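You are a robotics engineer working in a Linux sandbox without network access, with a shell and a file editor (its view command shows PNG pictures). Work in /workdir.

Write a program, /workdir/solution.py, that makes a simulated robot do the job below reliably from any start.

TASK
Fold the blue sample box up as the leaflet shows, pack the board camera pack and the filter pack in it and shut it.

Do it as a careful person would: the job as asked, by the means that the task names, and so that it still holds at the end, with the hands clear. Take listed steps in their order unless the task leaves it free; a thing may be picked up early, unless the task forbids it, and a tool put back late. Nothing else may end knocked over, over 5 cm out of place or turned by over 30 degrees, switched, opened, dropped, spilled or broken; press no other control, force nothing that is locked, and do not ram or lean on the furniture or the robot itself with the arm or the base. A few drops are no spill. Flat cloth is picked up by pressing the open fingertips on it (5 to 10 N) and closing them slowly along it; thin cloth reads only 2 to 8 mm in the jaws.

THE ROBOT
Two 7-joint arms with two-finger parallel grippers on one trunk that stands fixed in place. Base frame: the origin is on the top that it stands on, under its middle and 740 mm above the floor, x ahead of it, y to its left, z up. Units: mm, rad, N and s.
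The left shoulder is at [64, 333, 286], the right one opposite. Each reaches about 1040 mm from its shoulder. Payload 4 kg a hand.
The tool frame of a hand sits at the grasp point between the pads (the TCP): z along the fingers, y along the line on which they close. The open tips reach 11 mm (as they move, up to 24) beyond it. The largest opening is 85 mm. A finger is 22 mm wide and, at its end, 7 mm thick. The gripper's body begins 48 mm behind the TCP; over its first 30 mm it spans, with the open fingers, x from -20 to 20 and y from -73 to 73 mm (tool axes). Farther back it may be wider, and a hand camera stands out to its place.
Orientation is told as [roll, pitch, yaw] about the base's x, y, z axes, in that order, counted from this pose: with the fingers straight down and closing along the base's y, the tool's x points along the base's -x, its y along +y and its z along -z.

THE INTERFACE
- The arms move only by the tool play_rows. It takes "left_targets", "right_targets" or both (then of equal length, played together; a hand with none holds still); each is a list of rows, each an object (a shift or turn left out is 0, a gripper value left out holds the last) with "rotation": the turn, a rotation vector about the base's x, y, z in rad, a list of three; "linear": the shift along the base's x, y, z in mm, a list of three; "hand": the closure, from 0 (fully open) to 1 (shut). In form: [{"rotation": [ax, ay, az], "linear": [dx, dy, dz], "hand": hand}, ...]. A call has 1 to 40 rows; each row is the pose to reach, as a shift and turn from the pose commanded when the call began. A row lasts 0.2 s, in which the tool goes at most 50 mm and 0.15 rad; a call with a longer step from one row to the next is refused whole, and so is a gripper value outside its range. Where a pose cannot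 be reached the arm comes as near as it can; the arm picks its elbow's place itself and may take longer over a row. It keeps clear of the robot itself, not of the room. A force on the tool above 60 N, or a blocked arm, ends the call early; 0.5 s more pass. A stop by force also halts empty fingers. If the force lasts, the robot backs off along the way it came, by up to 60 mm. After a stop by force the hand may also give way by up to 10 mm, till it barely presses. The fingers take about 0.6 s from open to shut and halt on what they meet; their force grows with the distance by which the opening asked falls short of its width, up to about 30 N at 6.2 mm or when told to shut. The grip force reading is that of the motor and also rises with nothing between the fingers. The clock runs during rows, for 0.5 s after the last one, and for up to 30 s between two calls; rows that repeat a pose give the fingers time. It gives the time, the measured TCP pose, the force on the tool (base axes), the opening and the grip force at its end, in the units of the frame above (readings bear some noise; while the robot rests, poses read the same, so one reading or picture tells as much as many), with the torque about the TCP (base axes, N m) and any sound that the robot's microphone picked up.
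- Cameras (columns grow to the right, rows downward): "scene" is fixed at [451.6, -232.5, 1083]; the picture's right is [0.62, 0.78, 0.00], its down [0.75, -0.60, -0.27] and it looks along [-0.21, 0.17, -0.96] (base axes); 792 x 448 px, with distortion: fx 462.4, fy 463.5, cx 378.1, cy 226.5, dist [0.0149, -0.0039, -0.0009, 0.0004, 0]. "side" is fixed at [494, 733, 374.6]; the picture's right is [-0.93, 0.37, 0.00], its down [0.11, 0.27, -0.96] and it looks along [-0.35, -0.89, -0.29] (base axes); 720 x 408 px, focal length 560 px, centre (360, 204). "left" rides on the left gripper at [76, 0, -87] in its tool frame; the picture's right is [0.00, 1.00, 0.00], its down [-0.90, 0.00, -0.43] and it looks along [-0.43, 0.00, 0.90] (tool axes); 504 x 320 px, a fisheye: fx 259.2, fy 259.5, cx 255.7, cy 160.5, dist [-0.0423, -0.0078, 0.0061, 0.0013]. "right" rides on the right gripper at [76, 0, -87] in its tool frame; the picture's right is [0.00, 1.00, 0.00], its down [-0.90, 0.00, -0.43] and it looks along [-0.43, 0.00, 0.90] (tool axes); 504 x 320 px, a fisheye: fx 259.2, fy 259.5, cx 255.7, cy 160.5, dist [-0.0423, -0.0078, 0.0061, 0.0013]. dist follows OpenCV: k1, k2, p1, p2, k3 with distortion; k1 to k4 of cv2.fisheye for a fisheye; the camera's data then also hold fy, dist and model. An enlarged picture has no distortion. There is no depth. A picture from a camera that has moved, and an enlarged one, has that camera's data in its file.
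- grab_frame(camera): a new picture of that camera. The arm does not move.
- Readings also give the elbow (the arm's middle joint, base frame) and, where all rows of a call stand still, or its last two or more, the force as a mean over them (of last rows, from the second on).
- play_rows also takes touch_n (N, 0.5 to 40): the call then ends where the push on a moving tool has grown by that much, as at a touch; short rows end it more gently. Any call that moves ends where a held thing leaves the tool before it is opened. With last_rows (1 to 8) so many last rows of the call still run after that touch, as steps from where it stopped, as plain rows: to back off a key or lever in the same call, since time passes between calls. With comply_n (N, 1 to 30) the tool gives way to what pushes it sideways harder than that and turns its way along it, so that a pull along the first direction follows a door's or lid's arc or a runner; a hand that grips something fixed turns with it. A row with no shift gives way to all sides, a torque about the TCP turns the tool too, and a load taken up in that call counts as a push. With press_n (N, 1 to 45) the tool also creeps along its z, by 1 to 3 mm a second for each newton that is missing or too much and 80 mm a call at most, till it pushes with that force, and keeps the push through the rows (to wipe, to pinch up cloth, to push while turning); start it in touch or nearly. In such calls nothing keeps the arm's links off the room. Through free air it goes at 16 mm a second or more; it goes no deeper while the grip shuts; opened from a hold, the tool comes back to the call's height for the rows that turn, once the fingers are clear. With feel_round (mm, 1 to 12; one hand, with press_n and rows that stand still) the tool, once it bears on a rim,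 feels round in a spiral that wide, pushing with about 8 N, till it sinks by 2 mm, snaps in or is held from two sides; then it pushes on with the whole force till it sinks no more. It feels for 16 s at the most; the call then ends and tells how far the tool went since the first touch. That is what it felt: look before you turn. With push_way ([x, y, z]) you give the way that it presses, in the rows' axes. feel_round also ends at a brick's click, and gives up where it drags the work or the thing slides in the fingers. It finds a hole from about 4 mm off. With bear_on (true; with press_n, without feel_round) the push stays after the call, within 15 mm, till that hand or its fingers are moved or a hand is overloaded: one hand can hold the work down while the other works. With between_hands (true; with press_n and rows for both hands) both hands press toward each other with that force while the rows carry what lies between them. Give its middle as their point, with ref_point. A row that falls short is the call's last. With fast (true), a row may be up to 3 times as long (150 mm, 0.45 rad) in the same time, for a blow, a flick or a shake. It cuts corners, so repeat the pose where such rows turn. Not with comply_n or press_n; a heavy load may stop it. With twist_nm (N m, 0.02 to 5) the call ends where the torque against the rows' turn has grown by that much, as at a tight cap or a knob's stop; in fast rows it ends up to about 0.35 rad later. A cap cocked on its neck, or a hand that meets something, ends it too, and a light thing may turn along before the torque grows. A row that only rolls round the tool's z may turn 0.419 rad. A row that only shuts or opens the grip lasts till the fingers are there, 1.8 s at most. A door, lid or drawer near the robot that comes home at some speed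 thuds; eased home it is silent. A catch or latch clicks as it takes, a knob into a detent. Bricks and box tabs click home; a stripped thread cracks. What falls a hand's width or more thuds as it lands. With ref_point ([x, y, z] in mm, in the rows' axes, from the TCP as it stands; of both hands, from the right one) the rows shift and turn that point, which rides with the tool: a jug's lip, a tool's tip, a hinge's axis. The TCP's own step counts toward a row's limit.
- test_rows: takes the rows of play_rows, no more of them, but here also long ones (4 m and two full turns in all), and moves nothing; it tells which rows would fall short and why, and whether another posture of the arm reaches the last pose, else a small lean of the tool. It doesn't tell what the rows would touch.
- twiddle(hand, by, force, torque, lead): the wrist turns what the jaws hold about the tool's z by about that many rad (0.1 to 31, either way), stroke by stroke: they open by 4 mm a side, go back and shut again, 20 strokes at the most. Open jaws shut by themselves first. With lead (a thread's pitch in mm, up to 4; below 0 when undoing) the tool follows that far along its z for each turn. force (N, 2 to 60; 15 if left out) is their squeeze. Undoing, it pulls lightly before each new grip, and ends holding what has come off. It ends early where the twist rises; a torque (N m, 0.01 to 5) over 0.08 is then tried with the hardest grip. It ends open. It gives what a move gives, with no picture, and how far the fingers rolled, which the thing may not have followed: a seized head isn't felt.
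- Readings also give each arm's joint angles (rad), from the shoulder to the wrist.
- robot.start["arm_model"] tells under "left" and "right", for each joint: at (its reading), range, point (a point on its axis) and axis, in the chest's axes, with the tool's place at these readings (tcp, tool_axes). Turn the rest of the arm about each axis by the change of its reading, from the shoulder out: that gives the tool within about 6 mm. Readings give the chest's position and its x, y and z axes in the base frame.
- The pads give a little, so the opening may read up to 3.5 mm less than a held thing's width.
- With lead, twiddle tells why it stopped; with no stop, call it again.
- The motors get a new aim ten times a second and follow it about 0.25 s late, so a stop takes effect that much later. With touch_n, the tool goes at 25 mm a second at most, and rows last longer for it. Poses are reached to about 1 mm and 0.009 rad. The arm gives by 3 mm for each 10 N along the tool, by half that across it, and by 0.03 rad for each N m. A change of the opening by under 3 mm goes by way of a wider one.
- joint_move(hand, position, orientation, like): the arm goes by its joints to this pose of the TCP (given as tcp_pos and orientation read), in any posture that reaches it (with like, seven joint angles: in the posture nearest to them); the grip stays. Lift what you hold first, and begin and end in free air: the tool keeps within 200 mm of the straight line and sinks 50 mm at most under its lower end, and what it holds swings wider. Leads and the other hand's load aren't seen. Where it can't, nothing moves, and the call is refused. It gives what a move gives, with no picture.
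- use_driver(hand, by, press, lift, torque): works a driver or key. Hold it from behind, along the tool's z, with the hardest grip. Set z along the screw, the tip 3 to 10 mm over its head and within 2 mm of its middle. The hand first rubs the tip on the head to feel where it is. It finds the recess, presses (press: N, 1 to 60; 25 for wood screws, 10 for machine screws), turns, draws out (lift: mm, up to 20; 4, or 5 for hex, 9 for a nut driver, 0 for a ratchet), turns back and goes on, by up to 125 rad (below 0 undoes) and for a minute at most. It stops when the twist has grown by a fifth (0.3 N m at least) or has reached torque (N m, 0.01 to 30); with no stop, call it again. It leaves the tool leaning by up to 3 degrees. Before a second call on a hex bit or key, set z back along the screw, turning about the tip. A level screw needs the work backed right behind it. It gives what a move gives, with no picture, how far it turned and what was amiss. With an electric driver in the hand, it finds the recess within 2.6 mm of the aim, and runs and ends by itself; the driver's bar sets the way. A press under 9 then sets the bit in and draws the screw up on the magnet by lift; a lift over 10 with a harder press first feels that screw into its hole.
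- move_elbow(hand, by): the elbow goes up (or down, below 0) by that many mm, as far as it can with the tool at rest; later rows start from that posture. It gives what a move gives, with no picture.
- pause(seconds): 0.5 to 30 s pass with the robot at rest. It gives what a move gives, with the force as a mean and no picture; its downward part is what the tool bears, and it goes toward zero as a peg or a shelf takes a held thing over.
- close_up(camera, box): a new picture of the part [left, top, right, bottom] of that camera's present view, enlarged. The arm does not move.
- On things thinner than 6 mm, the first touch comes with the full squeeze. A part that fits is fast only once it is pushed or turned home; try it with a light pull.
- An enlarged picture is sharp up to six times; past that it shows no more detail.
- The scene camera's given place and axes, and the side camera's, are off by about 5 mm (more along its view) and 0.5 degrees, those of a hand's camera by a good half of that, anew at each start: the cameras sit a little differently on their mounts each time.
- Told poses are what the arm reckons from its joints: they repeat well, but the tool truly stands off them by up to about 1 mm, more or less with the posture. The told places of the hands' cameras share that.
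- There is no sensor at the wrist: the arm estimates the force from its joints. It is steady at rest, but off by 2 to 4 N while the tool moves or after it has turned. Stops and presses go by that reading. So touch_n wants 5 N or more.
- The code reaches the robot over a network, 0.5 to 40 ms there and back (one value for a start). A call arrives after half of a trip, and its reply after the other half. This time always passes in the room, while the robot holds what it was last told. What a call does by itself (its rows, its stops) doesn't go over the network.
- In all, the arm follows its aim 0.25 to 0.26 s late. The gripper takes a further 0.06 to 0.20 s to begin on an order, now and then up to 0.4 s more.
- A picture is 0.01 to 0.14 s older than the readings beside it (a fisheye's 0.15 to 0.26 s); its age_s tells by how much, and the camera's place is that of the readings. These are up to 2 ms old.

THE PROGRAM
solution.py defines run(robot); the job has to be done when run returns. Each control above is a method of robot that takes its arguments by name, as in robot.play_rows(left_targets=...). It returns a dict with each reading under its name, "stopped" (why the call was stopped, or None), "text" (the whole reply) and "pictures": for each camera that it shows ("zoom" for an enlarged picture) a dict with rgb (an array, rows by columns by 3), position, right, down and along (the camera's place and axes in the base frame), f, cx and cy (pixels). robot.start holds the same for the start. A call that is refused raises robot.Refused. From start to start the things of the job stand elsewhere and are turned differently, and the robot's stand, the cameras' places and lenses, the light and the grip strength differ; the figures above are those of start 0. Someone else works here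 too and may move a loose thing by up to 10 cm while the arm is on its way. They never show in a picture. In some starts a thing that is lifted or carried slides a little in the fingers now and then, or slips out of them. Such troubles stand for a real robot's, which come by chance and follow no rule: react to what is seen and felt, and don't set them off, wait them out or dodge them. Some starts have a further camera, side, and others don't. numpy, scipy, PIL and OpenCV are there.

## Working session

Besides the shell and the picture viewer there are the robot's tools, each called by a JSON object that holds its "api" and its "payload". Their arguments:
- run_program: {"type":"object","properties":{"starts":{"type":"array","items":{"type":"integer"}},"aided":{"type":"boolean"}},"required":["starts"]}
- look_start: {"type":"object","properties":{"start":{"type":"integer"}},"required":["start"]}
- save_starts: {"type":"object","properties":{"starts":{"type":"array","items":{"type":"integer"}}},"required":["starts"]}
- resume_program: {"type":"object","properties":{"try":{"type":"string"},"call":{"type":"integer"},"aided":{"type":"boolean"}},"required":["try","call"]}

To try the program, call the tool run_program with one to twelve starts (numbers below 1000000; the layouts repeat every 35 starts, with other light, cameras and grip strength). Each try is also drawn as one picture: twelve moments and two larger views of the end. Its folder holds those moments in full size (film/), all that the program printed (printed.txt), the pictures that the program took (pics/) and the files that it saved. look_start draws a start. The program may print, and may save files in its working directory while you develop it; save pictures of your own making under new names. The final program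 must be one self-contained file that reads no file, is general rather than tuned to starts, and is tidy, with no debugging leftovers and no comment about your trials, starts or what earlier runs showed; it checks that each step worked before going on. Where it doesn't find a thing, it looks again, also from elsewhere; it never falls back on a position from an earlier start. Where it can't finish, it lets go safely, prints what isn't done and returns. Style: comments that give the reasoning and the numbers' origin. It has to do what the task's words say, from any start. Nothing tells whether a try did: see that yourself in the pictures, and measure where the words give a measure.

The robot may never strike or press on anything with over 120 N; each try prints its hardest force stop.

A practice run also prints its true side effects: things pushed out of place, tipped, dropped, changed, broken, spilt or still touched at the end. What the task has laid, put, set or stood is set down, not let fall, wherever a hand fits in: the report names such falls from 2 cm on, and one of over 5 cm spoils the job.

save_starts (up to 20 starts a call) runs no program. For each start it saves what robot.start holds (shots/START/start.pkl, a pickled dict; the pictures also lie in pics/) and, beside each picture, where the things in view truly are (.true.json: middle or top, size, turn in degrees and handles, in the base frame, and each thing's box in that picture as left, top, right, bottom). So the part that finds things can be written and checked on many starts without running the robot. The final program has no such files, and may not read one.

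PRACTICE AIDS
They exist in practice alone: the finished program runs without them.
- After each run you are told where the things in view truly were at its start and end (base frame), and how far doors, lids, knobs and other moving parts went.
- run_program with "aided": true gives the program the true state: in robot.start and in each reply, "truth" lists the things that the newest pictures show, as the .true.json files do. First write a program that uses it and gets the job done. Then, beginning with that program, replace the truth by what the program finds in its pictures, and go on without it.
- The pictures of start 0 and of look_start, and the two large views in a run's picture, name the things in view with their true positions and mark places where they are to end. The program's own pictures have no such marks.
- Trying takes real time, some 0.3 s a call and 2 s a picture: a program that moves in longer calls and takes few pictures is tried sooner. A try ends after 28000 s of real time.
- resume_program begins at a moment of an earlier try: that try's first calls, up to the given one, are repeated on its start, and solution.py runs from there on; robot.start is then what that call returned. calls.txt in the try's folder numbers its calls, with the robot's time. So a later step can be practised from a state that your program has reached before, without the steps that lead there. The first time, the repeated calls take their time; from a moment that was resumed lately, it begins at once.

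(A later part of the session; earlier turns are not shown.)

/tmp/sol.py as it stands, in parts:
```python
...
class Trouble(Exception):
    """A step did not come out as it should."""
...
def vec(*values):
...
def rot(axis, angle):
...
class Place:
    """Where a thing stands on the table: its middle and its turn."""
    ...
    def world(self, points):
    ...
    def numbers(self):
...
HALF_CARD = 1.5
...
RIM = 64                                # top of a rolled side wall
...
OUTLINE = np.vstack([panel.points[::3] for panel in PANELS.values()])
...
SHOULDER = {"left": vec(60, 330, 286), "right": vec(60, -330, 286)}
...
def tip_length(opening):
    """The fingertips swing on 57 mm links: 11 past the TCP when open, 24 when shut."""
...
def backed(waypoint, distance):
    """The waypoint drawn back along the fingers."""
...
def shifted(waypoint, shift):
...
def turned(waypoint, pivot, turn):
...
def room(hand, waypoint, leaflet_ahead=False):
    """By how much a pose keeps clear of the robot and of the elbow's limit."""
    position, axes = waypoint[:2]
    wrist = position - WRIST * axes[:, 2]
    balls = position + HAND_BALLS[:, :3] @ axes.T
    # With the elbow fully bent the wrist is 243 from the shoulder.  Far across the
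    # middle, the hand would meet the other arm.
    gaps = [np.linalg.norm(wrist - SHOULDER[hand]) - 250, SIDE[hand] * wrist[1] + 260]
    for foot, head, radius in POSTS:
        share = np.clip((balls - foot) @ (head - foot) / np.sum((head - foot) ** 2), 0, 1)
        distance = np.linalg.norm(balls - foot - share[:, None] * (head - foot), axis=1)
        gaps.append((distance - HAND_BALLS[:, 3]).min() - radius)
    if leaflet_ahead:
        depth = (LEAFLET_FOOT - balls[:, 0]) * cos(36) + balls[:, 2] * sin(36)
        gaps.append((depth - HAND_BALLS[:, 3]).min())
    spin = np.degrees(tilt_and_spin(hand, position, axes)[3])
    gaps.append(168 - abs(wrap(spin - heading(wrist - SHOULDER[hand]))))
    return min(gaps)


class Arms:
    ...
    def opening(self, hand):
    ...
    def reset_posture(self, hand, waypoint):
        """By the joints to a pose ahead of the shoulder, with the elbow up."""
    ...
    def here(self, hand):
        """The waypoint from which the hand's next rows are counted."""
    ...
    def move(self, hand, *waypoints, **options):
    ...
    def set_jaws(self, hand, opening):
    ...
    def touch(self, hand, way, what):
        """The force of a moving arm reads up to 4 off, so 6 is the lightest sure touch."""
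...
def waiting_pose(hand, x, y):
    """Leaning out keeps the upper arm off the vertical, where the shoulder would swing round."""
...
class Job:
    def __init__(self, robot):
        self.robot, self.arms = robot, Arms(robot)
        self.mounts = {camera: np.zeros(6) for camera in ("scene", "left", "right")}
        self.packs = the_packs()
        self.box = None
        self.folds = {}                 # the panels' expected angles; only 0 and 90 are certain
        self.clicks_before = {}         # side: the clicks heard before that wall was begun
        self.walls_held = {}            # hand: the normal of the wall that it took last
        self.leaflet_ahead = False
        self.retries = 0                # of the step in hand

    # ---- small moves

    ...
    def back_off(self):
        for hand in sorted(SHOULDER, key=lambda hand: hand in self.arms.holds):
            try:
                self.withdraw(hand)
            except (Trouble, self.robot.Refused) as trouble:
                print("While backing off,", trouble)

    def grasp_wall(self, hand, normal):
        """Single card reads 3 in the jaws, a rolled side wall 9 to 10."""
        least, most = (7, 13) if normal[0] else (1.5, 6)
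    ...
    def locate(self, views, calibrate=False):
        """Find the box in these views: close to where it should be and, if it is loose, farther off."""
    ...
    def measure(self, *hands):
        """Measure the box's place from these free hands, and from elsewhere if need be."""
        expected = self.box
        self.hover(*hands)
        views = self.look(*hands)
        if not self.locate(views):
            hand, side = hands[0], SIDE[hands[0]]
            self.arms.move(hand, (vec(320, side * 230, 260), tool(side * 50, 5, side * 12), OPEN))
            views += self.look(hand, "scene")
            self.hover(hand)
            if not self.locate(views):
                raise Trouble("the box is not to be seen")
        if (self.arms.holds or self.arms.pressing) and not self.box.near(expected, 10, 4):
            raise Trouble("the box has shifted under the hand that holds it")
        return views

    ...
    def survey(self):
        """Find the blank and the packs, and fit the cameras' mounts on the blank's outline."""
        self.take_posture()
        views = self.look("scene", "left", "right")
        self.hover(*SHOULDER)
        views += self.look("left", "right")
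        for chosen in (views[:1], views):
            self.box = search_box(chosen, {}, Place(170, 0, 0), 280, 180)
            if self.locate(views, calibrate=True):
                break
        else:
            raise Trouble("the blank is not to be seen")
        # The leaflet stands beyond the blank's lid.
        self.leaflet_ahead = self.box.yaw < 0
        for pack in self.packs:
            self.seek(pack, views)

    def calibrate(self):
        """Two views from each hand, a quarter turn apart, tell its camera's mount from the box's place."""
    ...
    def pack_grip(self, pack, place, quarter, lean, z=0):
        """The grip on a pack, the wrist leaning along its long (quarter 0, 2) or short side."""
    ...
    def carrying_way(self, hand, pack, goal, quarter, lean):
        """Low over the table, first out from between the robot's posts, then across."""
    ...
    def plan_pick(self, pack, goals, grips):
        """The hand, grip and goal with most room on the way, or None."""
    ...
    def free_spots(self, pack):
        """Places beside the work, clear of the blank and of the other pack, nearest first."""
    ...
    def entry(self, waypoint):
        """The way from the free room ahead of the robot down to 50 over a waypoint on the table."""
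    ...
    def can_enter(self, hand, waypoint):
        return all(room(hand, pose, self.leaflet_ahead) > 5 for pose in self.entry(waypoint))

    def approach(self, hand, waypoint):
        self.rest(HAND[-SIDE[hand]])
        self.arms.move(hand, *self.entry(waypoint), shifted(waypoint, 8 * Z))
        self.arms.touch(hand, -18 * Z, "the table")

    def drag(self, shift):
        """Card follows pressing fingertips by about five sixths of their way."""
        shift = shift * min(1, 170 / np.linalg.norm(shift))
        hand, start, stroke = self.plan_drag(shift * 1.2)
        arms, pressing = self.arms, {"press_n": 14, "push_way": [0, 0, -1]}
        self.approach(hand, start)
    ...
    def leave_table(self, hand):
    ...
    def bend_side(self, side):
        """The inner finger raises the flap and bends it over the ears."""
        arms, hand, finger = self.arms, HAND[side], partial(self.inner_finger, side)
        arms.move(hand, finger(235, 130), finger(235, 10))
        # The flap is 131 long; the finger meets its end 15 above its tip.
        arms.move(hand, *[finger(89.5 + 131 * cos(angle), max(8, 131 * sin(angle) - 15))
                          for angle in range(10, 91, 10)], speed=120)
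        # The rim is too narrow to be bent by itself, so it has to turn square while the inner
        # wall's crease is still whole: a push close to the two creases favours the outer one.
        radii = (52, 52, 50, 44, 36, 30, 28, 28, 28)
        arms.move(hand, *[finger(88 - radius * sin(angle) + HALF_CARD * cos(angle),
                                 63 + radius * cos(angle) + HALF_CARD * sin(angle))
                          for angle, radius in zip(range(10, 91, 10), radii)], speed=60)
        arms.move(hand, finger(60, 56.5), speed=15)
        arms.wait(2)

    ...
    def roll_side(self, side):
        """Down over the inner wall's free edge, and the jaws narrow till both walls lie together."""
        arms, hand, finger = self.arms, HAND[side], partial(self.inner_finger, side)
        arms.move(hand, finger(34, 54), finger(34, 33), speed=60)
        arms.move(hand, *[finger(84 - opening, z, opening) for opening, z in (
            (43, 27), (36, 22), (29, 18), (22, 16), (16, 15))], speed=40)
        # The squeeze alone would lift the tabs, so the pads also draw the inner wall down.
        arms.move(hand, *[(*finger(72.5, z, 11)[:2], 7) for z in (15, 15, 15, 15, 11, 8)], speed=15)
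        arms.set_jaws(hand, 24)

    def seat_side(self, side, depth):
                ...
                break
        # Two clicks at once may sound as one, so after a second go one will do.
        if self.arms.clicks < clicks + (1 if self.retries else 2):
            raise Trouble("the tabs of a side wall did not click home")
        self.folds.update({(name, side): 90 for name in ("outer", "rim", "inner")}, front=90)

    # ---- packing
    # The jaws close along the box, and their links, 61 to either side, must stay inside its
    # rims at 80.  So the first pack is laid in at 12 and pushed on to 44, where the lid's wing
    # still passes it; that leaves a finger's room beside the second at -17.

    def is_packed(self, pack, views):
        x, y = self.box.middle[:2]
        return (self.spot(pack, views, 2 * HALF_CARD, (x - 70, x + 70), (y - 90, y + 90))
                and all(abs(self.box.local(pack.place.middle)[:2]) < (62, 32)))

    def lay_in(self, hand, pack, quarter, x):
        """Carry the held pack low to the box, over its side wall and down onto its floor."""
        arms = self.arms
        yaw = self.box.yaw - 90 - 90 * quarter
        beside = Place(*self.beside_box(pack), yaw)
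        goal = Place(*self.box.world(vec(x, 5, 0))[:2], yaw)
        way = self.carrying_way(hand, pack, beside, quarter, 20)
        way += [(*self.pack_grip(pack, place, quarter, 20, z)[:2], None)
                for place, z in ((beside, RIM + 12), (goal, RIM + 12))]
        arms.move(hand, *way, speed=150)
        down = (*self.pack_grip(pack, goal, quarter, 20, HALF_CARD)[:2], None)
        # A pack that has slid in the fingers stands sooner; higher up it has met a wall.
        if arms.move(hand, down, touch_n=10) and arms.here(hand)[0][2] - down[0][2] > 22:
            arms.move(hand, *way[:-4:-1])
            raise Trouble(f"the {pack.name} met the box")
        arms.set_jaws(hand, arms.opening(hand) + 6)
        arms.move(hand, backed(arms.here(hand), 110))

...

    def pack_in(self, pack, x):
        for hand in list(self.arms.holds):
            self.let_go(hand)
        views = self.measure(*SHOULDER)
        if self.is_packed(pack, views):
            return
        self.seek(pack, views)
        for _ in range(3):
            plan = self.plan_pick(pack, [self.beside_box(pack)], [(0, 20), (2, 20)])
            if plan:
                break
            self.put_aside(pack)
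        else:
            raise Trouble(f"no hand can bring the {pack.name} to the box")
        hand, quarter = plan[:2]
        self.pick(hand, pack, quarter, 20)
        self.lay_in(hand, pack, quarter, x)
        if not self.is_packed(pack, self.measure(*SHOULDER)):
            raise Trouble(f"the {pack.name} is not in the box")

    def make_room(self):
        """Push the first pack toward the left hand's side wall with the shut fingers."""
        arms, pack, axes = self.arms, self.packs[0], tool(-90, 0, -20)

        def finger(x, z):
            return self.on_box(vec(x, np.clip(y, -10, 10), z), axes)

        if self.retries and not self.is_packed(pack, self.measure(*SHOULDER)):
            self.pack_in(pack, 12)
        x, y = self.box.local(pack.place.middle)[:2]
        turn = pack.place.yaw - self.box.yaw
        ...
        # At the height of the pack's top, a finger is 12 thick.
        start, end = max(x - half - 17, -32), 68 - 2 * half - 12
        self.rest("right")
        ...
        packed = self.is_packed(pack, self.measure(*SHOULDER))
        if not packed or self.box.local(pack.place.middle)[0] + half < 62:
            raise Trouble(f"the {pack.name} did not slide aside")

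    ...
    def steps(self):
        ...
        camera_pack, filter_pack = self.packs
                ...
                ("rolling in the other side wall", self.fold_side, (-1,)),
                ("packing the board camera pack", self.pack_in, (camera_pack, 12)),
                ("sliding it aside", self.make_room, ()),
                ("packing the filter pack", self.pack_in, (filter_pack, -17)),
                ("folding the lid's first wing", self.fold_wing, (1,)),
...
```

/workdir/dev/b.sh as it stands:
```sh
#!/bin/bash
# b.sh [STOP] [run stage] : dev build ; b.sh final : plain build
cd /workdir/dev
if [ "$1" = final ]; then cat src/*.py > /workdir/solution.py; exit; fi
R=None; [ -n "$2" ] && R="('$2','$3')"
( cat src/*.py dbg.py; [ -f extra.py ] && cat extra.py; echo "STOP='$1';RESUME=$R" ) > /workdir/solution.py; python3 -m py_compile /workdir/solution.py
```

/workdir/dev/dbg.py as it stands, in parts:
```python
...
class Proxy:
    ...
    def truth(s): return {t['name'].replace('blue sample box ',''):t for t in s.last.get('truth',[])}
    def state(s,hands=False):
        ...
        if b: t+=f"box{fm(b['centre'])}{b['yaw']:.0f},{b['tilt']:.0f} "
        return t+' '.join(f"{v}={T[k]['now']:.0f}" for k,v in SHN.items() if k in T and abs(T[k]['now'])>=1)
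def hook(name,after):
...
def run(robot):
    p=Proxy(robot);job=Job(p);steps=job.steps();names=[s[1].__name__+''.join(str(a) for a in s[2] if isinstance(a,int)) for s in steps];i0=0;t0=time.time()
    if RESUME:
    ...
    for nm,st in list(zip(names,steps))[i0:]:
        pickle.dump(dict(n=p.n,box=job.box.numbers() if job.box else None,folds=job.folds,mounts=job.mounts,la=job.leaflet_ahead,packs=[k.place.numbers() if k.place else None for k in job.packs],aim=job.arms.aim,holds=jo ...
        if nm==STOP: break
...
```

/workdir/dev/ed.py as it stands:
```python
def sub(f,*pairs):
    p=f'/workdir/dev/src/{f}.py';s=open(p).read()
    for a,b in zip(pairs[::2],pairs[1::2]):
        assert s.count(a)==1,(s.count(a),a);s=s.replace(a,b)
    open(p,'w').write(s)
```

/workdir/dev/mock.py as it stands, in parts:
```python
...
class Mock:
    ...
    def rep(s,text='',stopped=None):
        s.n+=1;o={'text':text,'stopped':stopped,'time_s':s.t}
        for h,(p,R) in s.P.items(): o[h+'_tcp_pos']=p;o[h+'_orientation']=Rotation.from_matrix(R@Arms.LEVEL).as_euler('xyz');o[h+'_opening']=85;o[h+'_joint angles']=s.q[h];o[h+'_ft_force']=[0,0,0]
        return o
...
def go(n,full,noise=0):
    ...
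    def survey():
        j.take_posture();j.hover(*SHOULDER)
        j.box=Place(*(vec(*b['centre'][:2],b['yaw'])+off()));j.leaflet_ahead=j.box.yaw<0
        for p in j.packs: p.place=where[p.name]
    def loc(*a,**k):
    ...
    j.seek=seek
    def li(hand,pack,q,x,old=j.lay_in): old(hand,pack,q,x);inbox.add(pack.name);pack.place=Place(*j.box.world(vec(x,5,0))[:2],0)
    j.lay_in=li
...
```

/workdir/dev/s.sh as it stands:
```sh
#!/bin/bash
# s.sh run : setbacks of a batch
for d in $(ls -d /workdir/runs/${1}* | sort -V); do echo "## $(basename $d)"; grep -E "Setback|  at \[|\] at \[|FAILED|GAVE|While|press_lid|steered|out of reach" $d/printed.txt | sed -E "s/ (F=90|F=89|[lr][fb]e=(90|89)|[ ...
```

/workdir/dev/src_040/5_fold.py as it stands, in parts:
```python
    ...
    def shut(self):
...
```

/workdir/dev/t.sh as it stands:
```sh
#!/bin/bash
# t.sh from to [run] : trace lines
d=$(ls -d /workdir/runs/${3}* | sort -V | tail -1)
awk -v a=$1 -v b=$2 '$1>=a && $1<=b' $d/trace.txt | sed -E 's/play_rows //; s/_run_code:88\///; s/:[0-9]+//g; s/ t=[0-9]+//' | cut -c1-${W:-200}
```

```bash
cd /workdir/dev; PYTHONPATH=. python3 - <<'E'
from ed import sub
sub('5_fold','''        arms.move(hand, *[finger(84 - opening, z, opening) for opening, z in (
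            (43, 27), (36, 22), (29, 18), (22, 16), (16, 15))], speed=40)
        # The squeeze alone would lift the tabs, so the pads also draw the inner wall down.
        arms.move(hand, *[(*finger(72.5, z, 11)[:2], 7) for z in (15, 15, 15, 15, 11, 8)], speed=15)
        arms.set_jaws(hand, 24)
''','''        # The tabs scrape over the floor on their last way, so the pads rise again as they shut.
        arms.move(hand, *[finger(84 - opening, z, opening) for opening, z in (
            (43, 27), (36, 20), (29, 13), (22, 14), (16, 15.5))], speed=30)
        for z in (17, 19, 21, 23):
            arms.move(hand, *[pinch(z)] * 4)
            if arms.opening(hand) < 11.5:
                break
        # Only now do the tabs stand over their slots, and the pads can draw them down.
        arms.move(hand, pinch(z - 8), speed=15)
        arms.set_jaws(hand, 24)
''',
'''partial(self.inner_finger, side)
        arms.move(hand, finger(34, 54)''','''partial(self.inner_finger, side)

        def pinch(z):
            """The two walls and the ear between them are 9.5 thick; asking for 7 gives about 8 N."""
            return *finger(72.5, z, 11)[:2], 7

        arms.move(hand, finger(34, 54)''',
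'''    # rims at 80.  So the first pack is laid in at 12 and pushed on to 44, where the lid's wing
    # still passes it; that leaves a finger's room beside the second at -17.
''','''    # rims at 80.  So the first pack is laid in at 12 and pushed on to 42, where the lid's wing
    # still passes it.  A tilt of 12 takes the second out to -32, a finger's room from the first.
''',
'def lay_in(self, hand, pack, quarter, x):','def lay_in(self, hand, pack, quarter, x, tilt):',
'''        way += [(*self.pack_grip(pack, place, quarter, 20, z)[:2], None)
                for place, z in ((beside, RIM + 12), (goal, RIM + 12))]
        arms.move(hand, *way, speed=150)
        down = (*self.pack_grip(pack, goal, quarter, 20, HALF_CARD)[:2], None)
''','''        down = turned((*self.pack_grip(pack, goal, quarter, 20, HALF_CARD)[:2], None),
                      self.box.world(vec(x + pack.WIDTH / 2, 0, HALF_CARD)), rot(self.box.axes @ Y, tilt))
        way += [(*self.pack_grip(pack, beside, quarter, 20, RIM + 12)[:2], None),
                shifted(down, (RIM + 10) * Z)]
        arms.move(hand, *way, speed=150)
''',
'def pack_in(self, pack, x):','def pack_in(self, pack, x, tilt):',
'self.lay_in(hand, pack, quarter, x)','self.lay_in(hand, pack, quarter, x, tilt)',
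'self.pack_in(pack, 12)','self.pack_in(pack, 12, 0)',
'(camera_pack, 12)','(camera_pack, 12, 0)','(filter_pack, -17)','(filter_pack, -32, 12)',
'68 - 2 * half - 12','66 - 2 * half - 12',
'[0] + half < 62:','[0] + half < 60:')
sub('3_arms','''    if leaflet_ahead:
''','''    # The arm itself passes over the line from the shoulder to the wrist, and the mast is at -45.
    arm, mast = (wrist - SHOULDER[hand])[:2], vec(-45, 0) - SHOULDER[hand][:2]
    gaps.append(np.linalg.norm(mast - np.clip(mast @ arm / (arm @ arm), 0, 1) * arm) - 80)
    if leaflet_ahead:
''')
sub('4_job','''        self.leaflet_ahead = False
''','''        self.leaflet_ahead = False
        self.table = None               # the stretch of x that is sure to be table
        self.failed_seats = []          # (hand, position) where a hand could not touch down
''',
'''        self.leaflet_ahead = self.box.yaw < 0
''','''        self.leaflet_ahead = self.box.yaw < 0
        # The table bears the mast's foot and the blank, and the folding needs it out to 320.
        reach = self.box.world(OUTLINE)[:, 0]
        self.table = min(reach.min(), -60), max(reach.max() - 15, 320)
''',
'''        return all(room(hand, pose, self.leaflet_ahead) > 5 for pose in self.entry(waypoint))
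''','''        position, axes, opening = waypoint
        tips = [position + axes @ vec(0, way * opening / 2, tip_length(opening)) for way in (1, -1)]
        return (all(self.table[0] < tip[0] < self.table[1] for tip in tips)
                and all(room(hand, pose, self.leaflet_ahead) > 5 for pose in self.entry(waypoint))
                and all(np.linalg.norm(position - seat) > 40
                        for other, seat in self.failed_seats if other == hand))
''',
'''        self.arms.move(hand, *self.entry(waypoint), shifted(waypoint, 8 * Z))
        self.arms.touch(hand, -18 * Z, "the table")
''','''        try:
            self.arms.move(hand, *self.entry(waypoint), shifted(waypoint, 8 * Z))
            self.arms.touch(hand, -18 * Z, "the table")
        except Trouble:
            self.failed_seats.append((hand, waypoint[0]))
            self.leave_table(hand)
            raise
''',
'''                print("While backing off,", trouble)
''','''                print("While backing off,", trouble)
                if self.arms.here(hand)[0][2] > 200:    # in free air the joints find a way round
                    self.arms.reset_posture(hand, waiting_pose(hand, 400, 420))
''',
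'''            if not self.locate(views):
                raise Trouble("the box is not to be seen")
''','''            # A hand that holds the box hides much of it, but also knows where it has put it.
            if not self.locate(views) and not self.arms.holds:
                raise Trouble("the box is not to be seen")
''')
s=open('dbg.py').read()
s=s.replace('''        return t+' '.join''','''        if 'leaflet' in T and hands: t+=f"leaf{T['leaflet']['centre'][0]:.0f} "
        return t+' '.join''').replace("for a in s[2] if isinstance(a,int))","for a in s[2][:2] if isinstance(a,int))").replace("more=dict(walls_held=job.walls_held)","more=dict(walls_held=job.walls_held,table=job.table)")
open('dbg.py','w').write(s)
s=open('mock.py').read()
s=s.replace("j.leaflet_ahead=j.box.yaw<0\n","j.leaflet_ahead=j.box.yaw<0;reach=j.box.world(OUTLINE)[:,0];j.table=min(reach.min(),-60),max(reach.max()-15,320)\n").replace("def li(hand,pack,q,x,old=j.lay_in): old(hand,pack,q,x);","def li(hand,pack,q,x,t,old=j.lay_in): old(hand,pack,q,x,t);").replace("o[h+'_opening']=85;","o[h+'_opening']=9 if s.stage=='fold_side' else 85;").replace("s.ev=[]","s.ev=[];s.stage=''")
open('mock.py','w').write(s)
E
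(timeout 570 python3 mock.py "range(0,35,2)" flat > m0.txt 2>&1 &  timeout 570 python3 mock.py "range(1,35,2)" flat > m1.txt 2>&1; wait); cat m0.txt m1.txt | sort -n | sed -E 's/ JM[lr]@survey//g; s/ e\b//g; s/pick\([^)]*\)/P/g; s/\. +/ /g; s/\[ */[/g; s/\.\]/]/g' | cut -c1-330
```

```text
0 n74 t148 P drag[210 0 96] P P JMl@raise_flat_front JMr@raise_flat_front 
1 n83 t176 P drag[217 -41 82] drag[210 0 82] P P JMl@raise_flat_front JMr@raise_flat_front pick/r/q2=-1
2 n107 t212 P push[13 115 -160] push[52 21 145] drag[107 21 145] push[74 -48 105] drag[177 0 105] P P JMl@raise_flat_front JMr@raise_flat_front pick/l/q2=-3
3 n73 t145 P drag[210 0 108] P P JMl@raise_flat_front JMr@raise_flat_front 
4 n93 t177 P P push[205 101 81] drag[210 0 81] P P JMl@raise_flat_front JMr@raise_flat_front 
5 n93 t175 P P push[253 -25 91] drag[210 0 91] P P JMl@raise_flat_front JMr@raise_flat_front 
6 n101 t192 P P drag[210 0 113] push[247 -11 93] drag[210 0 93] P P JMl@raise_flat_front JMr@raise_flat_front take_posture/l/spin=-3
7 n75 t157 P drag[210 0 77] P P JMl@raise_flat_front JMr@raise_flat_front take_posture/l/ikerr=-5
8 n94 t172 P push[299 31 87] drag[210 0 87] P P P JMl@raise_flat_front JMr@raise_flat_front 
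9 n74 t144 P drag[212 -3 93] P P JMl@raise_flat_front JMr@raise_flat_front 
10 n75 t156 P drag[210 0 84] P P JMl@raise_flat_front JMr@raise_flat_front 
11 n73 t145 P drag[210 0 89] P P JMl@raise_flat_front JMr@raise_flat_front 
12 n102 t187 P drag[210 0 63] push[176 33 88] drag[210 0 88] P P P JMl@raise_flat_front JMr@raise_flat_front 
13 n86 t172 P drag[210 0 85] P P P JMl@raise_flat_front JMr@raise_flat_front pick/r/q2=-1
14 n75 t154 P drag[210 0 97] P P JMl@raise_flat_front JMr@raise_flat_front take_posture/r/spin=-2
15 n86 t165 P drag[210 0 73] P P P JMl@raise_flat_front JMr@raise_flat_front 
16 n86 t161 P drag[210 0 110] P P P JMl@raise_flat_front JMr@raise_flat_front 
17 n73 t138 P drag[210 0 90] P P JMl@raise_flat_front JMr@raise_flat_front 
18 n74 t150 P drag[210 0 89] P P JMl@raise_flat_front JMr@raise_flat_front 
19 n94 t180 P P push[125 62 83] drag[210 0 83] P P JMl@raise_flat_front JMr@raise_flat_front take_posture/l/spin=-2
20 n85 t171 P P drag[210 0 76] P P JMl@raise_flat_front JMr@raise_flat_front 
21 n90 t175 P drag[210 0 55] push[275 14 90] drag[210 0 90] P P JMl@raise_flat_front JMr@raise_flat_front 
22 n93 t177 P P push[230 44 90] drag[210 0 90] P P JMl@raise_flat_front JMr@raise_flat_front 
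23 n131 t254 P drag[20 -57 -93] push[0 -91 -148] push[58 -175 157] drag[96 -10 157] push[74 -91 112] drag[126 -39 112] push[140 -104 92] drag[194 0 92] P P JMl@raise_flat_front JMr@raise_flat_front raise_front/l/leaf=-1
24 n83 t165 P push[221 -136 96] drag[210 0 96] P P JMl@raise_flat_front JMr@raise_flat_front approach/l/wd=-3
25 n92 t195 P push[223 -225 93] drag[213 -55 93] drag[210 0 93] P P JMl@raise_flat_front JMr@raise_flat_front take_posture/l/ikerr=-5 pick/r/q2=-5
26 n127 t249 P drag[21 -49 -102] push[-0 -77 -152] push[51 -175 148] drag[104 -13 148] push[76 -83 108] drag[174 0 108] P P P JMl@raise_flat_front JMr@raise_flat_front 
27 n75 t154 P drag[210 0 104] P P JMl@raise_flat_front JMr@raise_flat_front 
28 n74 t152 P drag[210 0 74] P P JMl@raise_flat_front JMr@raise_flat_front take_posture/r/spin=-4 pick/r/q2=0
29 n86 t156 P P drag[210 0 102] P P JMl@raise_flat_front JMr@raise_flat_front 
30 n103 t208 P drag[210 0 113] push[247 -11 93] drag[210 0 93] P P P JMl@raise_flat_front JMr@raise_flat_front 
31 n5 t18 TROUBLE no hand reaches the filter pack 
32 n86 t166 P P drag[210 0 104] P P JMl@raise_flat_front JMr@raise_flat_front 
33 n143 t282 P push[70 193 -52] drag[32 27 -52] push[110 78 -2] drag[73 5 -2] push[77 116 58] drag[122 31 58] push[150 125 88] drag[194 0 88] P P P JMl@raise_flat_front JMr@raise_flat_front raise_front/l/leaf=-4
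34 n94 t180 P push[274 89 87] drag[210 0 87] P P P JMl@raise_flat_front JMr@raise_flat_front approach/l/mast=-1
```

```bash
cd /workdir/dev; cat > t7.py <<'E'
from mock import *
T=truth(31);m=Mock(31);j=Job(m);b=T['blue sample box'];j.box=Place(*b['centre'][:2],b['yaw']);j.leaflet_ahead=True
for p in j.packs: p.place=Place(*T[p.name]['centre'][:2],T[p.name]['yaw'])
p=j.packs[1];print(p.place.numbers(),j.free_spots(p))
for hand in SHOULDER:
  for q in range(4):
    for lean in (10,20,30,40):
        g=j.pack_grip(p,p.place,q,lean);r=[round(room(hand,w,True)) for w in (g,backed(g,110))]
        if min(r)>-15:
            o=[]
            for mid in j.free_spots(p):
              for toward in ((90,-90) if q%2 else (0,)):
                o.append(round(min(room(hand,w,True) for w in j.carrying_way(hand,p,Place(*mid,toward-90*q),q,lean))))
            print(hand,q,lean,r,o)
E
python3 t7.py; W=110 ./t.sh 10 30 052_start31 | cut -c1-110
```

```text
[  -3. -113. -123.] [(245, -372), (170, -400), (245, 372), (270, np.float64(-235.0))]
left 1 10 [-5, 25] [-56, -168, -84, -196, -46, -55, -1, -31]
left 1 20 [3, 47] [-1, -223, -29, -251, -29, -47, 3, -86]
left 1 30 [4, 29] [4, -274, -4, -302, -5, -28, -8, -137]
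left 1 40 [6, -5] [-6, -320, -8, -348, -6, -36, -26, -183]
10 grab_frame see_through/survey/look L(321 151 246) F(4 -1 1) o85 R(320 -150 245) F(3 1 -2) o85 box(31 161 2)
11 put_aside/rest/wait_at L(361 421 246) F(6 -1 2) o85 R(320 -150 245) F(2 2 -2) o85 box(31 161 2)-72,0 
12 pick/rest/wait_at L(361 421 246) F(6 -1 1) o85 R(361 -418 245) F(3 2 -2) o85 box(31 161 2)-72,0 
13 clear_table/put_aside/pick L(50 -148 123) F(7 0 3) o85 R(361 -418 245) F(3 2 -2) o85 box(31 161 2)-72,0 
14 grab_frame put_aside/pick/look L(50 -148 123) F(7 0 3) o85 R(361 -418 245) F(3 2 -2) o85 box(31 161 2)-72,0
15 clear_table/put_aside/pick L(17 -127 58) F(6 -0 1) o85 R(361 -418 245) F(3 2 -2) o85 box(31 161 2)-72,0 
16 put_aside/pick/reach_in L(2 -117 28) F(-2 0 1) o85 R(361 -418 245) F(3 2 -2) o85 box(31 161 2)-72,0 
17 pick/grasp/set_jaws L(2 -117 28) F(-2 0 1) o56 R(361 -418 245) F(3 2 -2) o85 box(31 161 2)-72,0 
18 see_through/clear_table/put_aside L(246 -365 42) F(-3 -1 0) o56 R(361 -419 245) F(3 2 -2) o85 box(31 161 2)
19 clear_table/put_aside/shift L(245 -365 28) F(0 -0 2) o56 R(361 -418 245) F(3 2 -2) o85 box(31 161 2)-72,0 
20 clear_table/put_aside/set_jaws L(245 -366 27) F(-0 0 -1) o81 R(361 -418 245) F(3 2 -2) o85 box(31 161 2)-72
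21 withdraw/let_go/set_jaws L(245 -365 27) F(-0 0 -1) o85 R(361 -418 245) F(4 2 -2) o85 box(31 161 2)-72,0 
22 put_aside/withdraw/let_go L(245 -320 105) F(0 0 -1) o85 R(361 -418 245) F(3 2 -2) o85 box(31 161 2)-72,0 
23 clear_table/put_aside/withdraw L(245 -319 250) F(0 -0 -0) o85 R(361 -418 245) F(3 2 -2) o85 box(31 161 2)-7
24 withdraw/rest/wait_at L(361 420 245) F(1 1 -1) o85 R(361 -418 245) F(3 2 -2) o85 box(31 161 2)-72,0 
25 grab_frame put_aside/seek/look L(361 420 245) F(1 1 -1) o85 R(361 -418 245) F(3 2 -2) o85 box(31 161 2)-72,
26 grab_frame put_aside/seek/look L(361 420 245) F(1 1 -1) o85 R(361 -418 245) F(3 2 -2) o85 box(31 161 2)-72,
27 grab_frame put_aside/seek/look L(361 420 245) F(1 1 -1) o85 R(361 -418 245) F(3 2 -2) o85 box(31 161 2)-72,
28 measure/hover/wait_at L(320 151 246) F(1 0 -0) o85 R(321 -151 245) F(3 2 -2) o85 box(31 161 2)-72,0 
29 grab_frame square_up/measure/look L(320 151 246) F(1 0 -0) o85 R(321 -151 245) F(3 2 -2) o85 box(31 161 2)-
30 grab_frame square_up/measure/look L(320 151 246) F(1 0 -0) o85 R(321 -151 245) F(3 2 -2) o85 box(31 161 2)-
```

```bash
cd /workdir/dev; PYTHONPATH=. python3 - <<'E'
from ed import sub
sub('4_job','''    def plan_pick(self, pack, goals, grips):
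        """The hand, grip and goal with most room on the way, or None."""''','''    def plan_pick(self, pack, goals, grips, least=5):
        """The hand, grip and goal with most room on the way, or None if none has the least."""''',
'if gap > 5:','if gap > least:',
'''        plan = self.plan_pick(pack, self.free_spots(pack), grips)
''','''        # The balls round the hand are generous, so in a corner a tight plan is worth a try.
        plan = (self.plan_pick(pack, self.free_spots(pack), grips)
                or self.plan_pick(pack, self.free_spots(pack), grips, -15))
''')
E
(timeout 570 python3 mock.py "[31,31,31,2,2,23,23,8,8,34,34]" flat 25 > m0.txt 2>&1 &  timeout 570 python3 mock.py "[26,26,33,33,33,23,2,24,25,21,12]" flat 25 > m1.txt 2>&1; wait); cat m0.txt m1.txt | sort -n | sed -E 's/ JM[lr]@[a-z_]*//g; s/ e\b//g; s/pick\([^)]*\)/P/g; s/\. +/ /g; s/\[ */[/g; s/\.\]/]/g; s/drag/d/g; s/push/p/g' | cut -c1-300
```

```text
2 n131 t255 P d[20 54 -84] p[3 86 -34] p[68 176 25] d[99 10 26] p[72 91 70] d[126 40 69] p[141 104 88] d[194 0 88] P P raise_front/l/leaf=-6 pick/l/q2=-3
2 n131 t259 P p[-0 181 -59] d[25 46 -59] p[111 104 1] d[76 5 1] p[74 113 62] d[124 35 63] p[148 118 88] d[193 0 87] P P pick/l/q2=-3
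2 n134 t272 P p[1 172 -54] d[31 27 -53] p[111 73 -4] d[70 5 -5] p[78 118 54] d[120 28 54] p[155 132 89] d[197 0 90] P P approach/l/spin=-5 wait_at/l/ikerr=-1152 raise_front/l/leaf=-3 pick/l/q2=-3
8 n94 t172 P p[297 10 90] d[210 0 89] P P P 
8 n94 t180 P p[260 152 88] d[210 0 88] P P P 
12 n93 t177 P p[106 -59 88] d[210 0 88] P P P 
21 n91 t173 P p[190 -136 60] p[148 -92 89] d[210 0 89] P P 
23 n130 t257 P d[20 -63 -87] p[-1 -29 -26] p[49 58 28] d[100 11 27] p[76 86 66] d[125 38 66] p[96 61 86] d[192 0 87] P P raise_front/l/leaf=-2
23 n130 t257 P p[80 -191 -117] d[27 -38 -117] p[106 -70 -162] d[58 -8 -162] p[85 -126 129] d[119 -26 128] p[162 -134 92] d[194 0 92] P P 
23 n130 t257 P p[80 -191 -117] d[27 -38 -117] p[106 -70 -162] d[58 -8 -162] p[85 -126 129] d[119 -26 128] p[162 -134 92] d[194 0 92] P P 
24 n83 t165 P p[210 -99 92] d[210 0 92] P P 
25 n92 t193 P p[205 -216 101] d[209 -52 100] d[210 0 100] P P take_posture/l/ikerr=-5 pick/r/q2=-5
26 n126 t249 P d[21 -52 -99] p[5 -78 -149] p[57 -175 151] d[102 -15 150] p[73 -88 110] d[171 0 110] P P P 
26 n135 t264 P d[21 -48 -103] p[-3 -77 -152] p[57 -179 149] d[103 -13 149] p[77 -79 111] p[96 -138 91] d[193 -2 92] P P P 
31 n123 t248 P d[24 40 -68] p[109 60 -22] p[64 64 4] p[72 147 44] d[113 20 43] p[167 155 89] d[197 0 90] P P raise_front/l/leaf=-3
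31 n123 t256 P d[24 40 -69] p[111 63 -24] p[66 69 1] p[68 152 45] d[114 21 45] p[172 159 90] d[197 0 90] P P raise_front/l/leaf=-2
31 n124 t247 P d[23 41 -70] p[111 57 -23] d[53 9 -23] p[88 136 48] d[116 24 48] p[158 145 89] d[196 0 89] P P raise_front/l/leaf=-3
33 n127 t253 P d[22 44 -73] p[-4 67 -32] p[55 179 39] d[110 18 40] p[178 171 90] d[196 0 89] P P P approach/r/wd=-4 raise_front/l/leaf=-2
33 n143 t269 P d[24 39 -68] p[-1 62 -27] p[48 148 29] d[102 12 29] p[75 77 64] d[124 36 64] p[145 113 90] d[196 0 91] P P P raise_front/l/HH=0
33 n146 t285 P p[33 183 -41] d[40 19 -40] p[103 128 30] d[103 13 31] p[79 83 69] d[171 0 70] p[141 26 87] d[193 0 87] P P P raise_front/l/leaf=-6
34 n86 t159 P d[210 0 72] P P P 
34 n94 t173 P p[318 100 88] d[210 0 87] P P P 
```

```bash
cd /workdir/dev; timeout 550 python3 mock.py "[32]" full 2>&1 | tail -3 | cut -c1-700; ./b.sh
```

```text
32 n280 t571 pick(r,b,q2,40,[ 208. -333.]) pick(l,f,q2,20,[ 81. 159.]) drag[210.   0. 104.] pick(r,b,q2,20,[ 245. -372.]) pick(l,f,q2,20,[245. 372.]) JMr@survey JMl@survey e e e e e e raise_front/l/HH=3 hold/r/HH=6 crease_back/r/spin=6 crease_back/r/q7=6 crease_back/l/spin=-4 stand_front_wall/l/spin=6 stand_back_wall/l/spin=4 stand_back_wall/l/q7=3 stand_back_wall/l/mast=5 nudge_back_wall/r/q2=6 nudge_back_wall/l/q2=6 fold_wing/l/q2=4 fold_wing/r/q2=5 crease_tuck/r/q2=3 crease_tuck/r/q7=7 press_rim/l/wd=2 steer_tuck/r/q7=7 shut_lid/l/wd=3
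```

{"api": "run_program", "payload": {"starts": [1,8,23,31,4,11,12,13,26,33,14,15], "aided": true}}

```text
start 1: the program ran to its end; ended at 767 s after 364 calls; force stops 0; side effects: none; picture: runs/053_start1/film.png
truly, at the start (base frame, mm): blue sample box middle [246.0, -209.0, 2.0], turned 82.0 degrees; board camera pack middle [184.0, -546.0, 10.0], turned 66.0 degrees; blue sample box inside top [242.0, -209.0, 3.0], turned 82.0 degrees; filter pack middle [288.0, 59.0, 9.0], turned 60.0 degrees; blue sample box right inner wall middle [272.0, -25.0, 2.0], turned to 0.0 degrees (shut 90.0, open 0.0); blue sample box right front ear middle [344.0, -113.0, 2.0], turned to -0.0 degrees (shut 90.0, open 0.0); blue sample box right wall top middle [267.0, -58.0, 2.0], turned to 0.0 degrees (shut 90.0, open 0.0); blue sample box right outer wall middle [263.0, -92.0, 2.0], turned to -0.0 degrees (shut 90.0, open 0.0); blue sample box right back ear middle [179.0, -90.0, 2.0], turned to 0.0 degrees (shut 90.0, open 0.0); blue sample box front wall middle [330.0, -221.0, 2.0], turned to 0.0 degrees (shut 90.0, open 0.0); blue sample box back wall middle [162.0, -198.0, 2.0], turned to -0.0 degrees (shut 90.0, open 0.0); blue sample box right lid wing middle [94.0, -88.0, 2.0], turned to 0.0 degrees (shut 90.0, open 0.0); blue sample box left front ear middle [313.0, -329.0, 2.0], turned to -0.0 degrees (shut 90.0, open 0.0); blue sample box lid middle [80.0, -186.0, 2.0], turned to -0.0 degrees (shut 90.0, open 0.0); blue sample box left outer wall middle [230.0, -327.0, 2.0], turned to -0.0 degrees (shut 90.0, open 0.0)
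truly, at the end (base frame, mm): blue sample box middle [266.0, 39.0, 2.0], turned 90.0 degrees; board camera pack middle [261.0, 82.0, 13.0], turned -178.0 degrees; blue sample box inside top [262.0, 39.0, 3.0], turned 90.0 degrees; filter pack middle [260.0, 9.0, 12.0], turned 0.0 degrees; blue sample box right wall top middle [266.0, 124.0, 63.0], turned to 81.9 degrees (shut 90.0, open 0.0); blue sample box right front ear middle [297.0, 124.0, 31.0], turned to 89.5 degrees (shut 90.0, open 0.0); blue sample box right outer wall middle [266.0, 128.0, 32.0], turned to 89.6 degrees (shut 90.0, open 0.0); blue sample box right inner wall middle [266.0, 120.0, 34.0], turned to 97.4 degrees (shut 90.0, open 0.0); blue sample box right lid wing middle [265.0, 114.0, 38.0], turned to 94.6 degrees (shut 90.0, open 0.0); blue sample box right back ear middle [236.0, 124.0, 30.0], turned to 89.5 degrees (shut 90.0, open 0.0); blue sample box left wall top middle [266.0, -46.0, 63.0], turned to 80.9 degrees (shut 90.0, open 0.0); blue sample box lid middle [265.0, 39.0, 60.0], turned to 91.8 degrees (shut 90.0, open 0.0); blue sample box left front ear middle [297.0, -46.0, 31.0], turned to 89.5 degrees (shut 90.0, open 0.0); blue sample box left outer wall middle [266.0, -50.0, 32.0], turned to 89.6 degrees (shut 90.0, open 0.0); blue sample box front wall middle [320.0, 39.0, 32.0], turned to 89.8 degrees (shut 90.0, open 0.0); blue sample box tuck flap middle [317.0, 39.0, 31.0], turned to 87.8 degrees (shut 90.0, open 0.0)
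truly, parts that move: blue sample box right inner wall turns from 90 (shut) to 0 (open) degrees: 0 at the start, -0.1 to 110 on the way, 97.4 at the end; blue sample box right front ear turns from 90 (shut) to 0 (open) degrees: -0 at the start, -24.4 to 147.2 on the way, 89.5 at the end; blue sample box right wall top turns from 90 (shut) to 0 (open) degrees: 0 at the start, 0 to 95.8 on the way, 81.9 at the end; blue sample box right outer wall turns from 90 (shut) to 0 (open) degrees: -0 at the start, -0.3 to 90.4 on the way, 89.6 at the end; blue sample box right back ear turns from 90 (shut) to 0 (open) degrees: 0 at the start, -40.9 to 142.2 on the way, 89.5 at the end; blue sample box front wall turns from 90 (shut) to 0 (open) degrees: 0 at the start, -9.3 to 147.1 on the way, 89.8 at the end; blue sample box back wall turns from 90 (shut) to 0 (open) degrees: -0 at the start, -0 to 151.7 on the way, 86.2 at the end; blue sample box right lid wing turns from 90 (shut) to 0 (open) degrees: 0 at the start, -0.1 to 161.1 on the way, 94.6 at the end

start 8: the program ran to its end; ended at 768 s after 376 calls; force stops 0; side effects: none; picture: runs/053_start8/film.png
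truly, at the start (base frame, mm): blue sample box middle [253.0, 19.0, 2.0], turned 62.0 degrees; board camera pack middle [267.0, -218.0, 10.0], turned 63.0 degrees; blue sample box inside top [250.0, 20.0, 3.0], turned 62.0 degrees; filter pack middle [159.0, 387.0, 9.0], turned -75.0 degrees; blue sample box front wall middle [328.0, -21.0, 2.0], turned to 0.0 degrees (shut 90.0, open 0.0); blue sample box right front ear middle [378.0, 76.0, 2.0], turned to -0.0 degrees (shut 90.0, open 0.0); blue sample box left front ear middle [276.0, -116.0, 2.0], turned to -0.0 degrees (shut 90.0, open 0.0); blue sample box right inner wall middle [341.0, 183.0, 2.0], turned to 0.0 degrees (shut 90.0, open 0.0); blue sample box right outer wall middle [309.0, 124.0, 2.0], turned to -0.0 degrees (shut 90.0, open 0.0); blue sample box right wall top middle [325.0, 154.0, 2.0], turned to 0.0 degrees (shut 90.0, open 0.0); blue sample box left outer wall middle [197.0, -87.0, 2.0], turned to -0.0 degrees (shut 90.0, open 0.0); blue sample box left wall top middle [181.0, -116.0, 2.0], turned to 0.0 degrees (shut 90.0, open 0.0)
truly, at the end (base frame, mm): blue sample box middle [267.0, 38.0, 2.0], turned 90.0 degrees; board camera pack middle [261.0, 83.0, 13.0], turned 0.0 degrees; blue sample box inside top [263.0, 38.0, 3.0], turned 90.0 degrees; filter pack middle [260.0, 9.0, 12.0], turned -1.0 degrees; blue sample box right wall top middle [267.0, 123.0, 63.0], turned to 81.0 degrees (shut 90.0, open 0.0); blue sample box right front ear middle [297.0, 123.0, 31.0], turned to 89.5 degrees (shut 90.0, open 0.0); blue sample box right outer wall middle [267.0, 127.0, 32.0], turned to 89.6 degrees (shut 90.0, open 0.0); blue sample box right inner wall middle [267.0,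 120.0, 34.0], turned to 98.2 degrees (shut 90.0, open 0.0); blue sample box right lid wing middle [265.0, 113.0, 38.0], turned to 96.7 degrees (shut 90.0, open 0.0); blue sample box right back ear middle [237.0, 123.0, 31.0], turned to 89.5 degrees (shut 90.0, open 0.0); blue sample box left wall top middle [267.0, -47.0, 63.0], turned to 82.8 degrees (shut 90.0, open 0.0); blue sample box lid middle [265.0, 38.0, 60.0], turned to 92.0 degrees (shut 90.0, open 0.0); blue sample box left front ear middle [297.0, -47.0, 31.0], turned to 89.5 degrees (shut 90.0, open 0.0); blue sample box left outer wall middle [267.0, -50.0, 32.0], turned to 89.6 degrees (shut 90.0, open 0.0); blue sample box front wall middle [321.0, 38.0, 32.0], turned to 89.9 degrees (shut 90.0, open 0.0); blue sample box tuck flap middle [318.0, 38.0, 31.0], turned to 87.5 degrees (shut 90.0, open 0.0)
truly, parts that move: blue sample box front wall turns from 90 (shut) to 0 (open) degrees: 0 at the start, -9 to 146.9 on the way, 89.9 at the end; blue sample box right front ear turns from 90 (shut) to 0 (open) degrees: -0 at the start, -23.9 to 148.7 on the way, 89.5 at the end; blue sample box left front ear turns from 90 (shut) to 0 (open) degrees: -0 at the start, -23.9 to 148.9 on the way, 89.5 at the end; blue sample box right inner wall turns from 90 (shut) to 0 (open) degrees: 0 at the start, -0.1 to 109.5 on the way, 98.2 at the end; blue sample box right outer wall turns from 90 (shut) to 0 (open) degrees: -0 at the start, -0.4 to 90.4 on the way, 89.6 at the end; blue sample box right wall top turns from 90 (shut) to 0 (open) degrees: 0 at the start, 0 to 89 on the way, 81 at the end; blue sample box left outer wall turns from 90 (shut) to 0 (open) degrees: -0 at the start, -1 to 90.3 on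 the way, 89.6 at the end; blue sample box left wall top turns from 90 (shut) to 0 (open) degrees: 0 at the start, -0.3 to 96 on the way, 82.8 at the end

start 23: the program ran to its end; ended at 932 s after 460 calls; force stops 0; side effects: none; picture: runs/053_start23/film.png
truly, at the start (base frame, mm): blue sample box middle [87.0, -174.0, 2.0], turned -93.0 degrees; board camera pack middle [134.0, 143.0, 10.0], turned -48.0 degrees; blue sample box inside top [91.0, -175.0, 3.0], turned -93.0 degrees; filter pack middle [241.0, -419.0, 9.0], turned 104.0 degrees; leaflet middle [495.0, -66.0, 133.0], turned -90.0 degrees; blue sample box right lid wing middle [250.0, -282.0, 2.0], turned to 0.0 degrees (shut 90.0, open 0.0); blue sample box tuck flap middle [334.0, -187.0, 2.0], turned to -0.0 degrees (shut 90.0, open 0.0); blue sample box right back ear middle [165.0, -287.0, 2.0], turned to 0.0 degrees (shut 90.0, open 0.0); blue sample box lid middle [255.0, -183.0, 2.0], turned to -0.0 degrees (shut 90.0, open 0.0); blue sample box left lid wing middle [260.0, -83.0, 2.0], turned to 0.0 degrees (shut 90.0, open 0.0)
truly, at the end (base frame, mm): blue sample box middle [266.0, 40.0, 2.0], turned 90.0 degrees; board camera pack middle [260.0, 82.0, 13.0], turned 2.0 degrees; blue sample box inside top [262.0, 40.0, 3.0], turned 90.0 degrees; filter pack middle [260.0, 9.0, 12.0], turned -179.0 degrees; blue sample box right wall top middle [266.0, 125.0, 63.0], turned to 81.2 degrees (shut 90.0, open 0.0); blue sample box right front ear middle [297.0, 125.0, 31.0], turned to 89.5 degrees (shut 90.0, open 0.0); blue sample box right outer wall middle [266.0, 128.0, 32.0], turned to 89.6 degrees (shut 90.0, open 0.0); blue sample box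 right inner wall middle [266.0, 121.0, 34.0], turned to 98.1 degrees (shut 90.0, open 0.0); blue sample box right lid wing middle [266.0, 116.0, 38.0], turned to 93.0 degrees (shut 90.0, open 0.0); leaflet middle [495.0, -66.0, 133.0], turned -90.0 degrees; blue sample box left wall top middle [266.0, -45.0, 63.0], turned to 81.2 degrees (shut 90.0, open 0.0); blue sample box lid middle [266.0, 40.0, 60.0], turned to 91.3 degrees (shut 90.0, open 0.0); blue sample box left front ear middle [297.0, -45.0, 31.0], turned to 89.5 degrees (shut 90.0, open 0.0); blue sample box front wall middle [321.0, 40.0, 32.0], turned to 89.1 degrees (shut 90.0, open 0.0); blue sample box left outer wall middle [266.0, -49.0, 32.0], turned to 89.6 degrees (shut 90.0, open 0.0); blue sample box tuck flap middle [318.0, 40.0, 31.0], turned to 88.3 degrees (shut 90.0, open 0.0)
truly, parts that move: blue sample box right lid wing turns from 90 (shut) to 0 (open) degrees: 0 at the start, 0 to 158.5 on the way, 93 at the end; blue sample box tuck flap turns from 90 (shut) to 0 (open) degrees: -0 at the start, -0 to 109.9 on the way, 88.3 at the end; blue sample box right back ear turns from 90 (shut) to 0 (open) degrees: 0 at the start, -41.4 to 142 on the way, 89.5 at the end; blue sample box lid turns from 90 (shut) to 0 (open) degrees: -0 at the start, -2.5 to 91.3 on the way, 91.3 at the end; blue sample box left lid wing turns from 90 (shut) to 0 (open) degrees: 0 at the start, 0 to 159.3 on the way, 93.6 at the end; blue sample box right inner wall turns from 90 (shut) to 0 (open) degrees: 0 at the start, 0 to 109.5 on the way, 98.1 at the end; blue sample box right wall top turns from 90 (shut) to 0 (open) degrees: 0 at the start, 0 to 94.4 on the way, 81.2 at the end; blue sample box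 right outer wall turns from 90 (shut) to 0 (open) degrees: -0 at the start, -0.2 to 90.4 on the way, 89.6 at the end

start 31: the program ran to its end; ended at 915 s after 447 calls; force stops 0; side effects: none; picture: runs/053_start31/film.png
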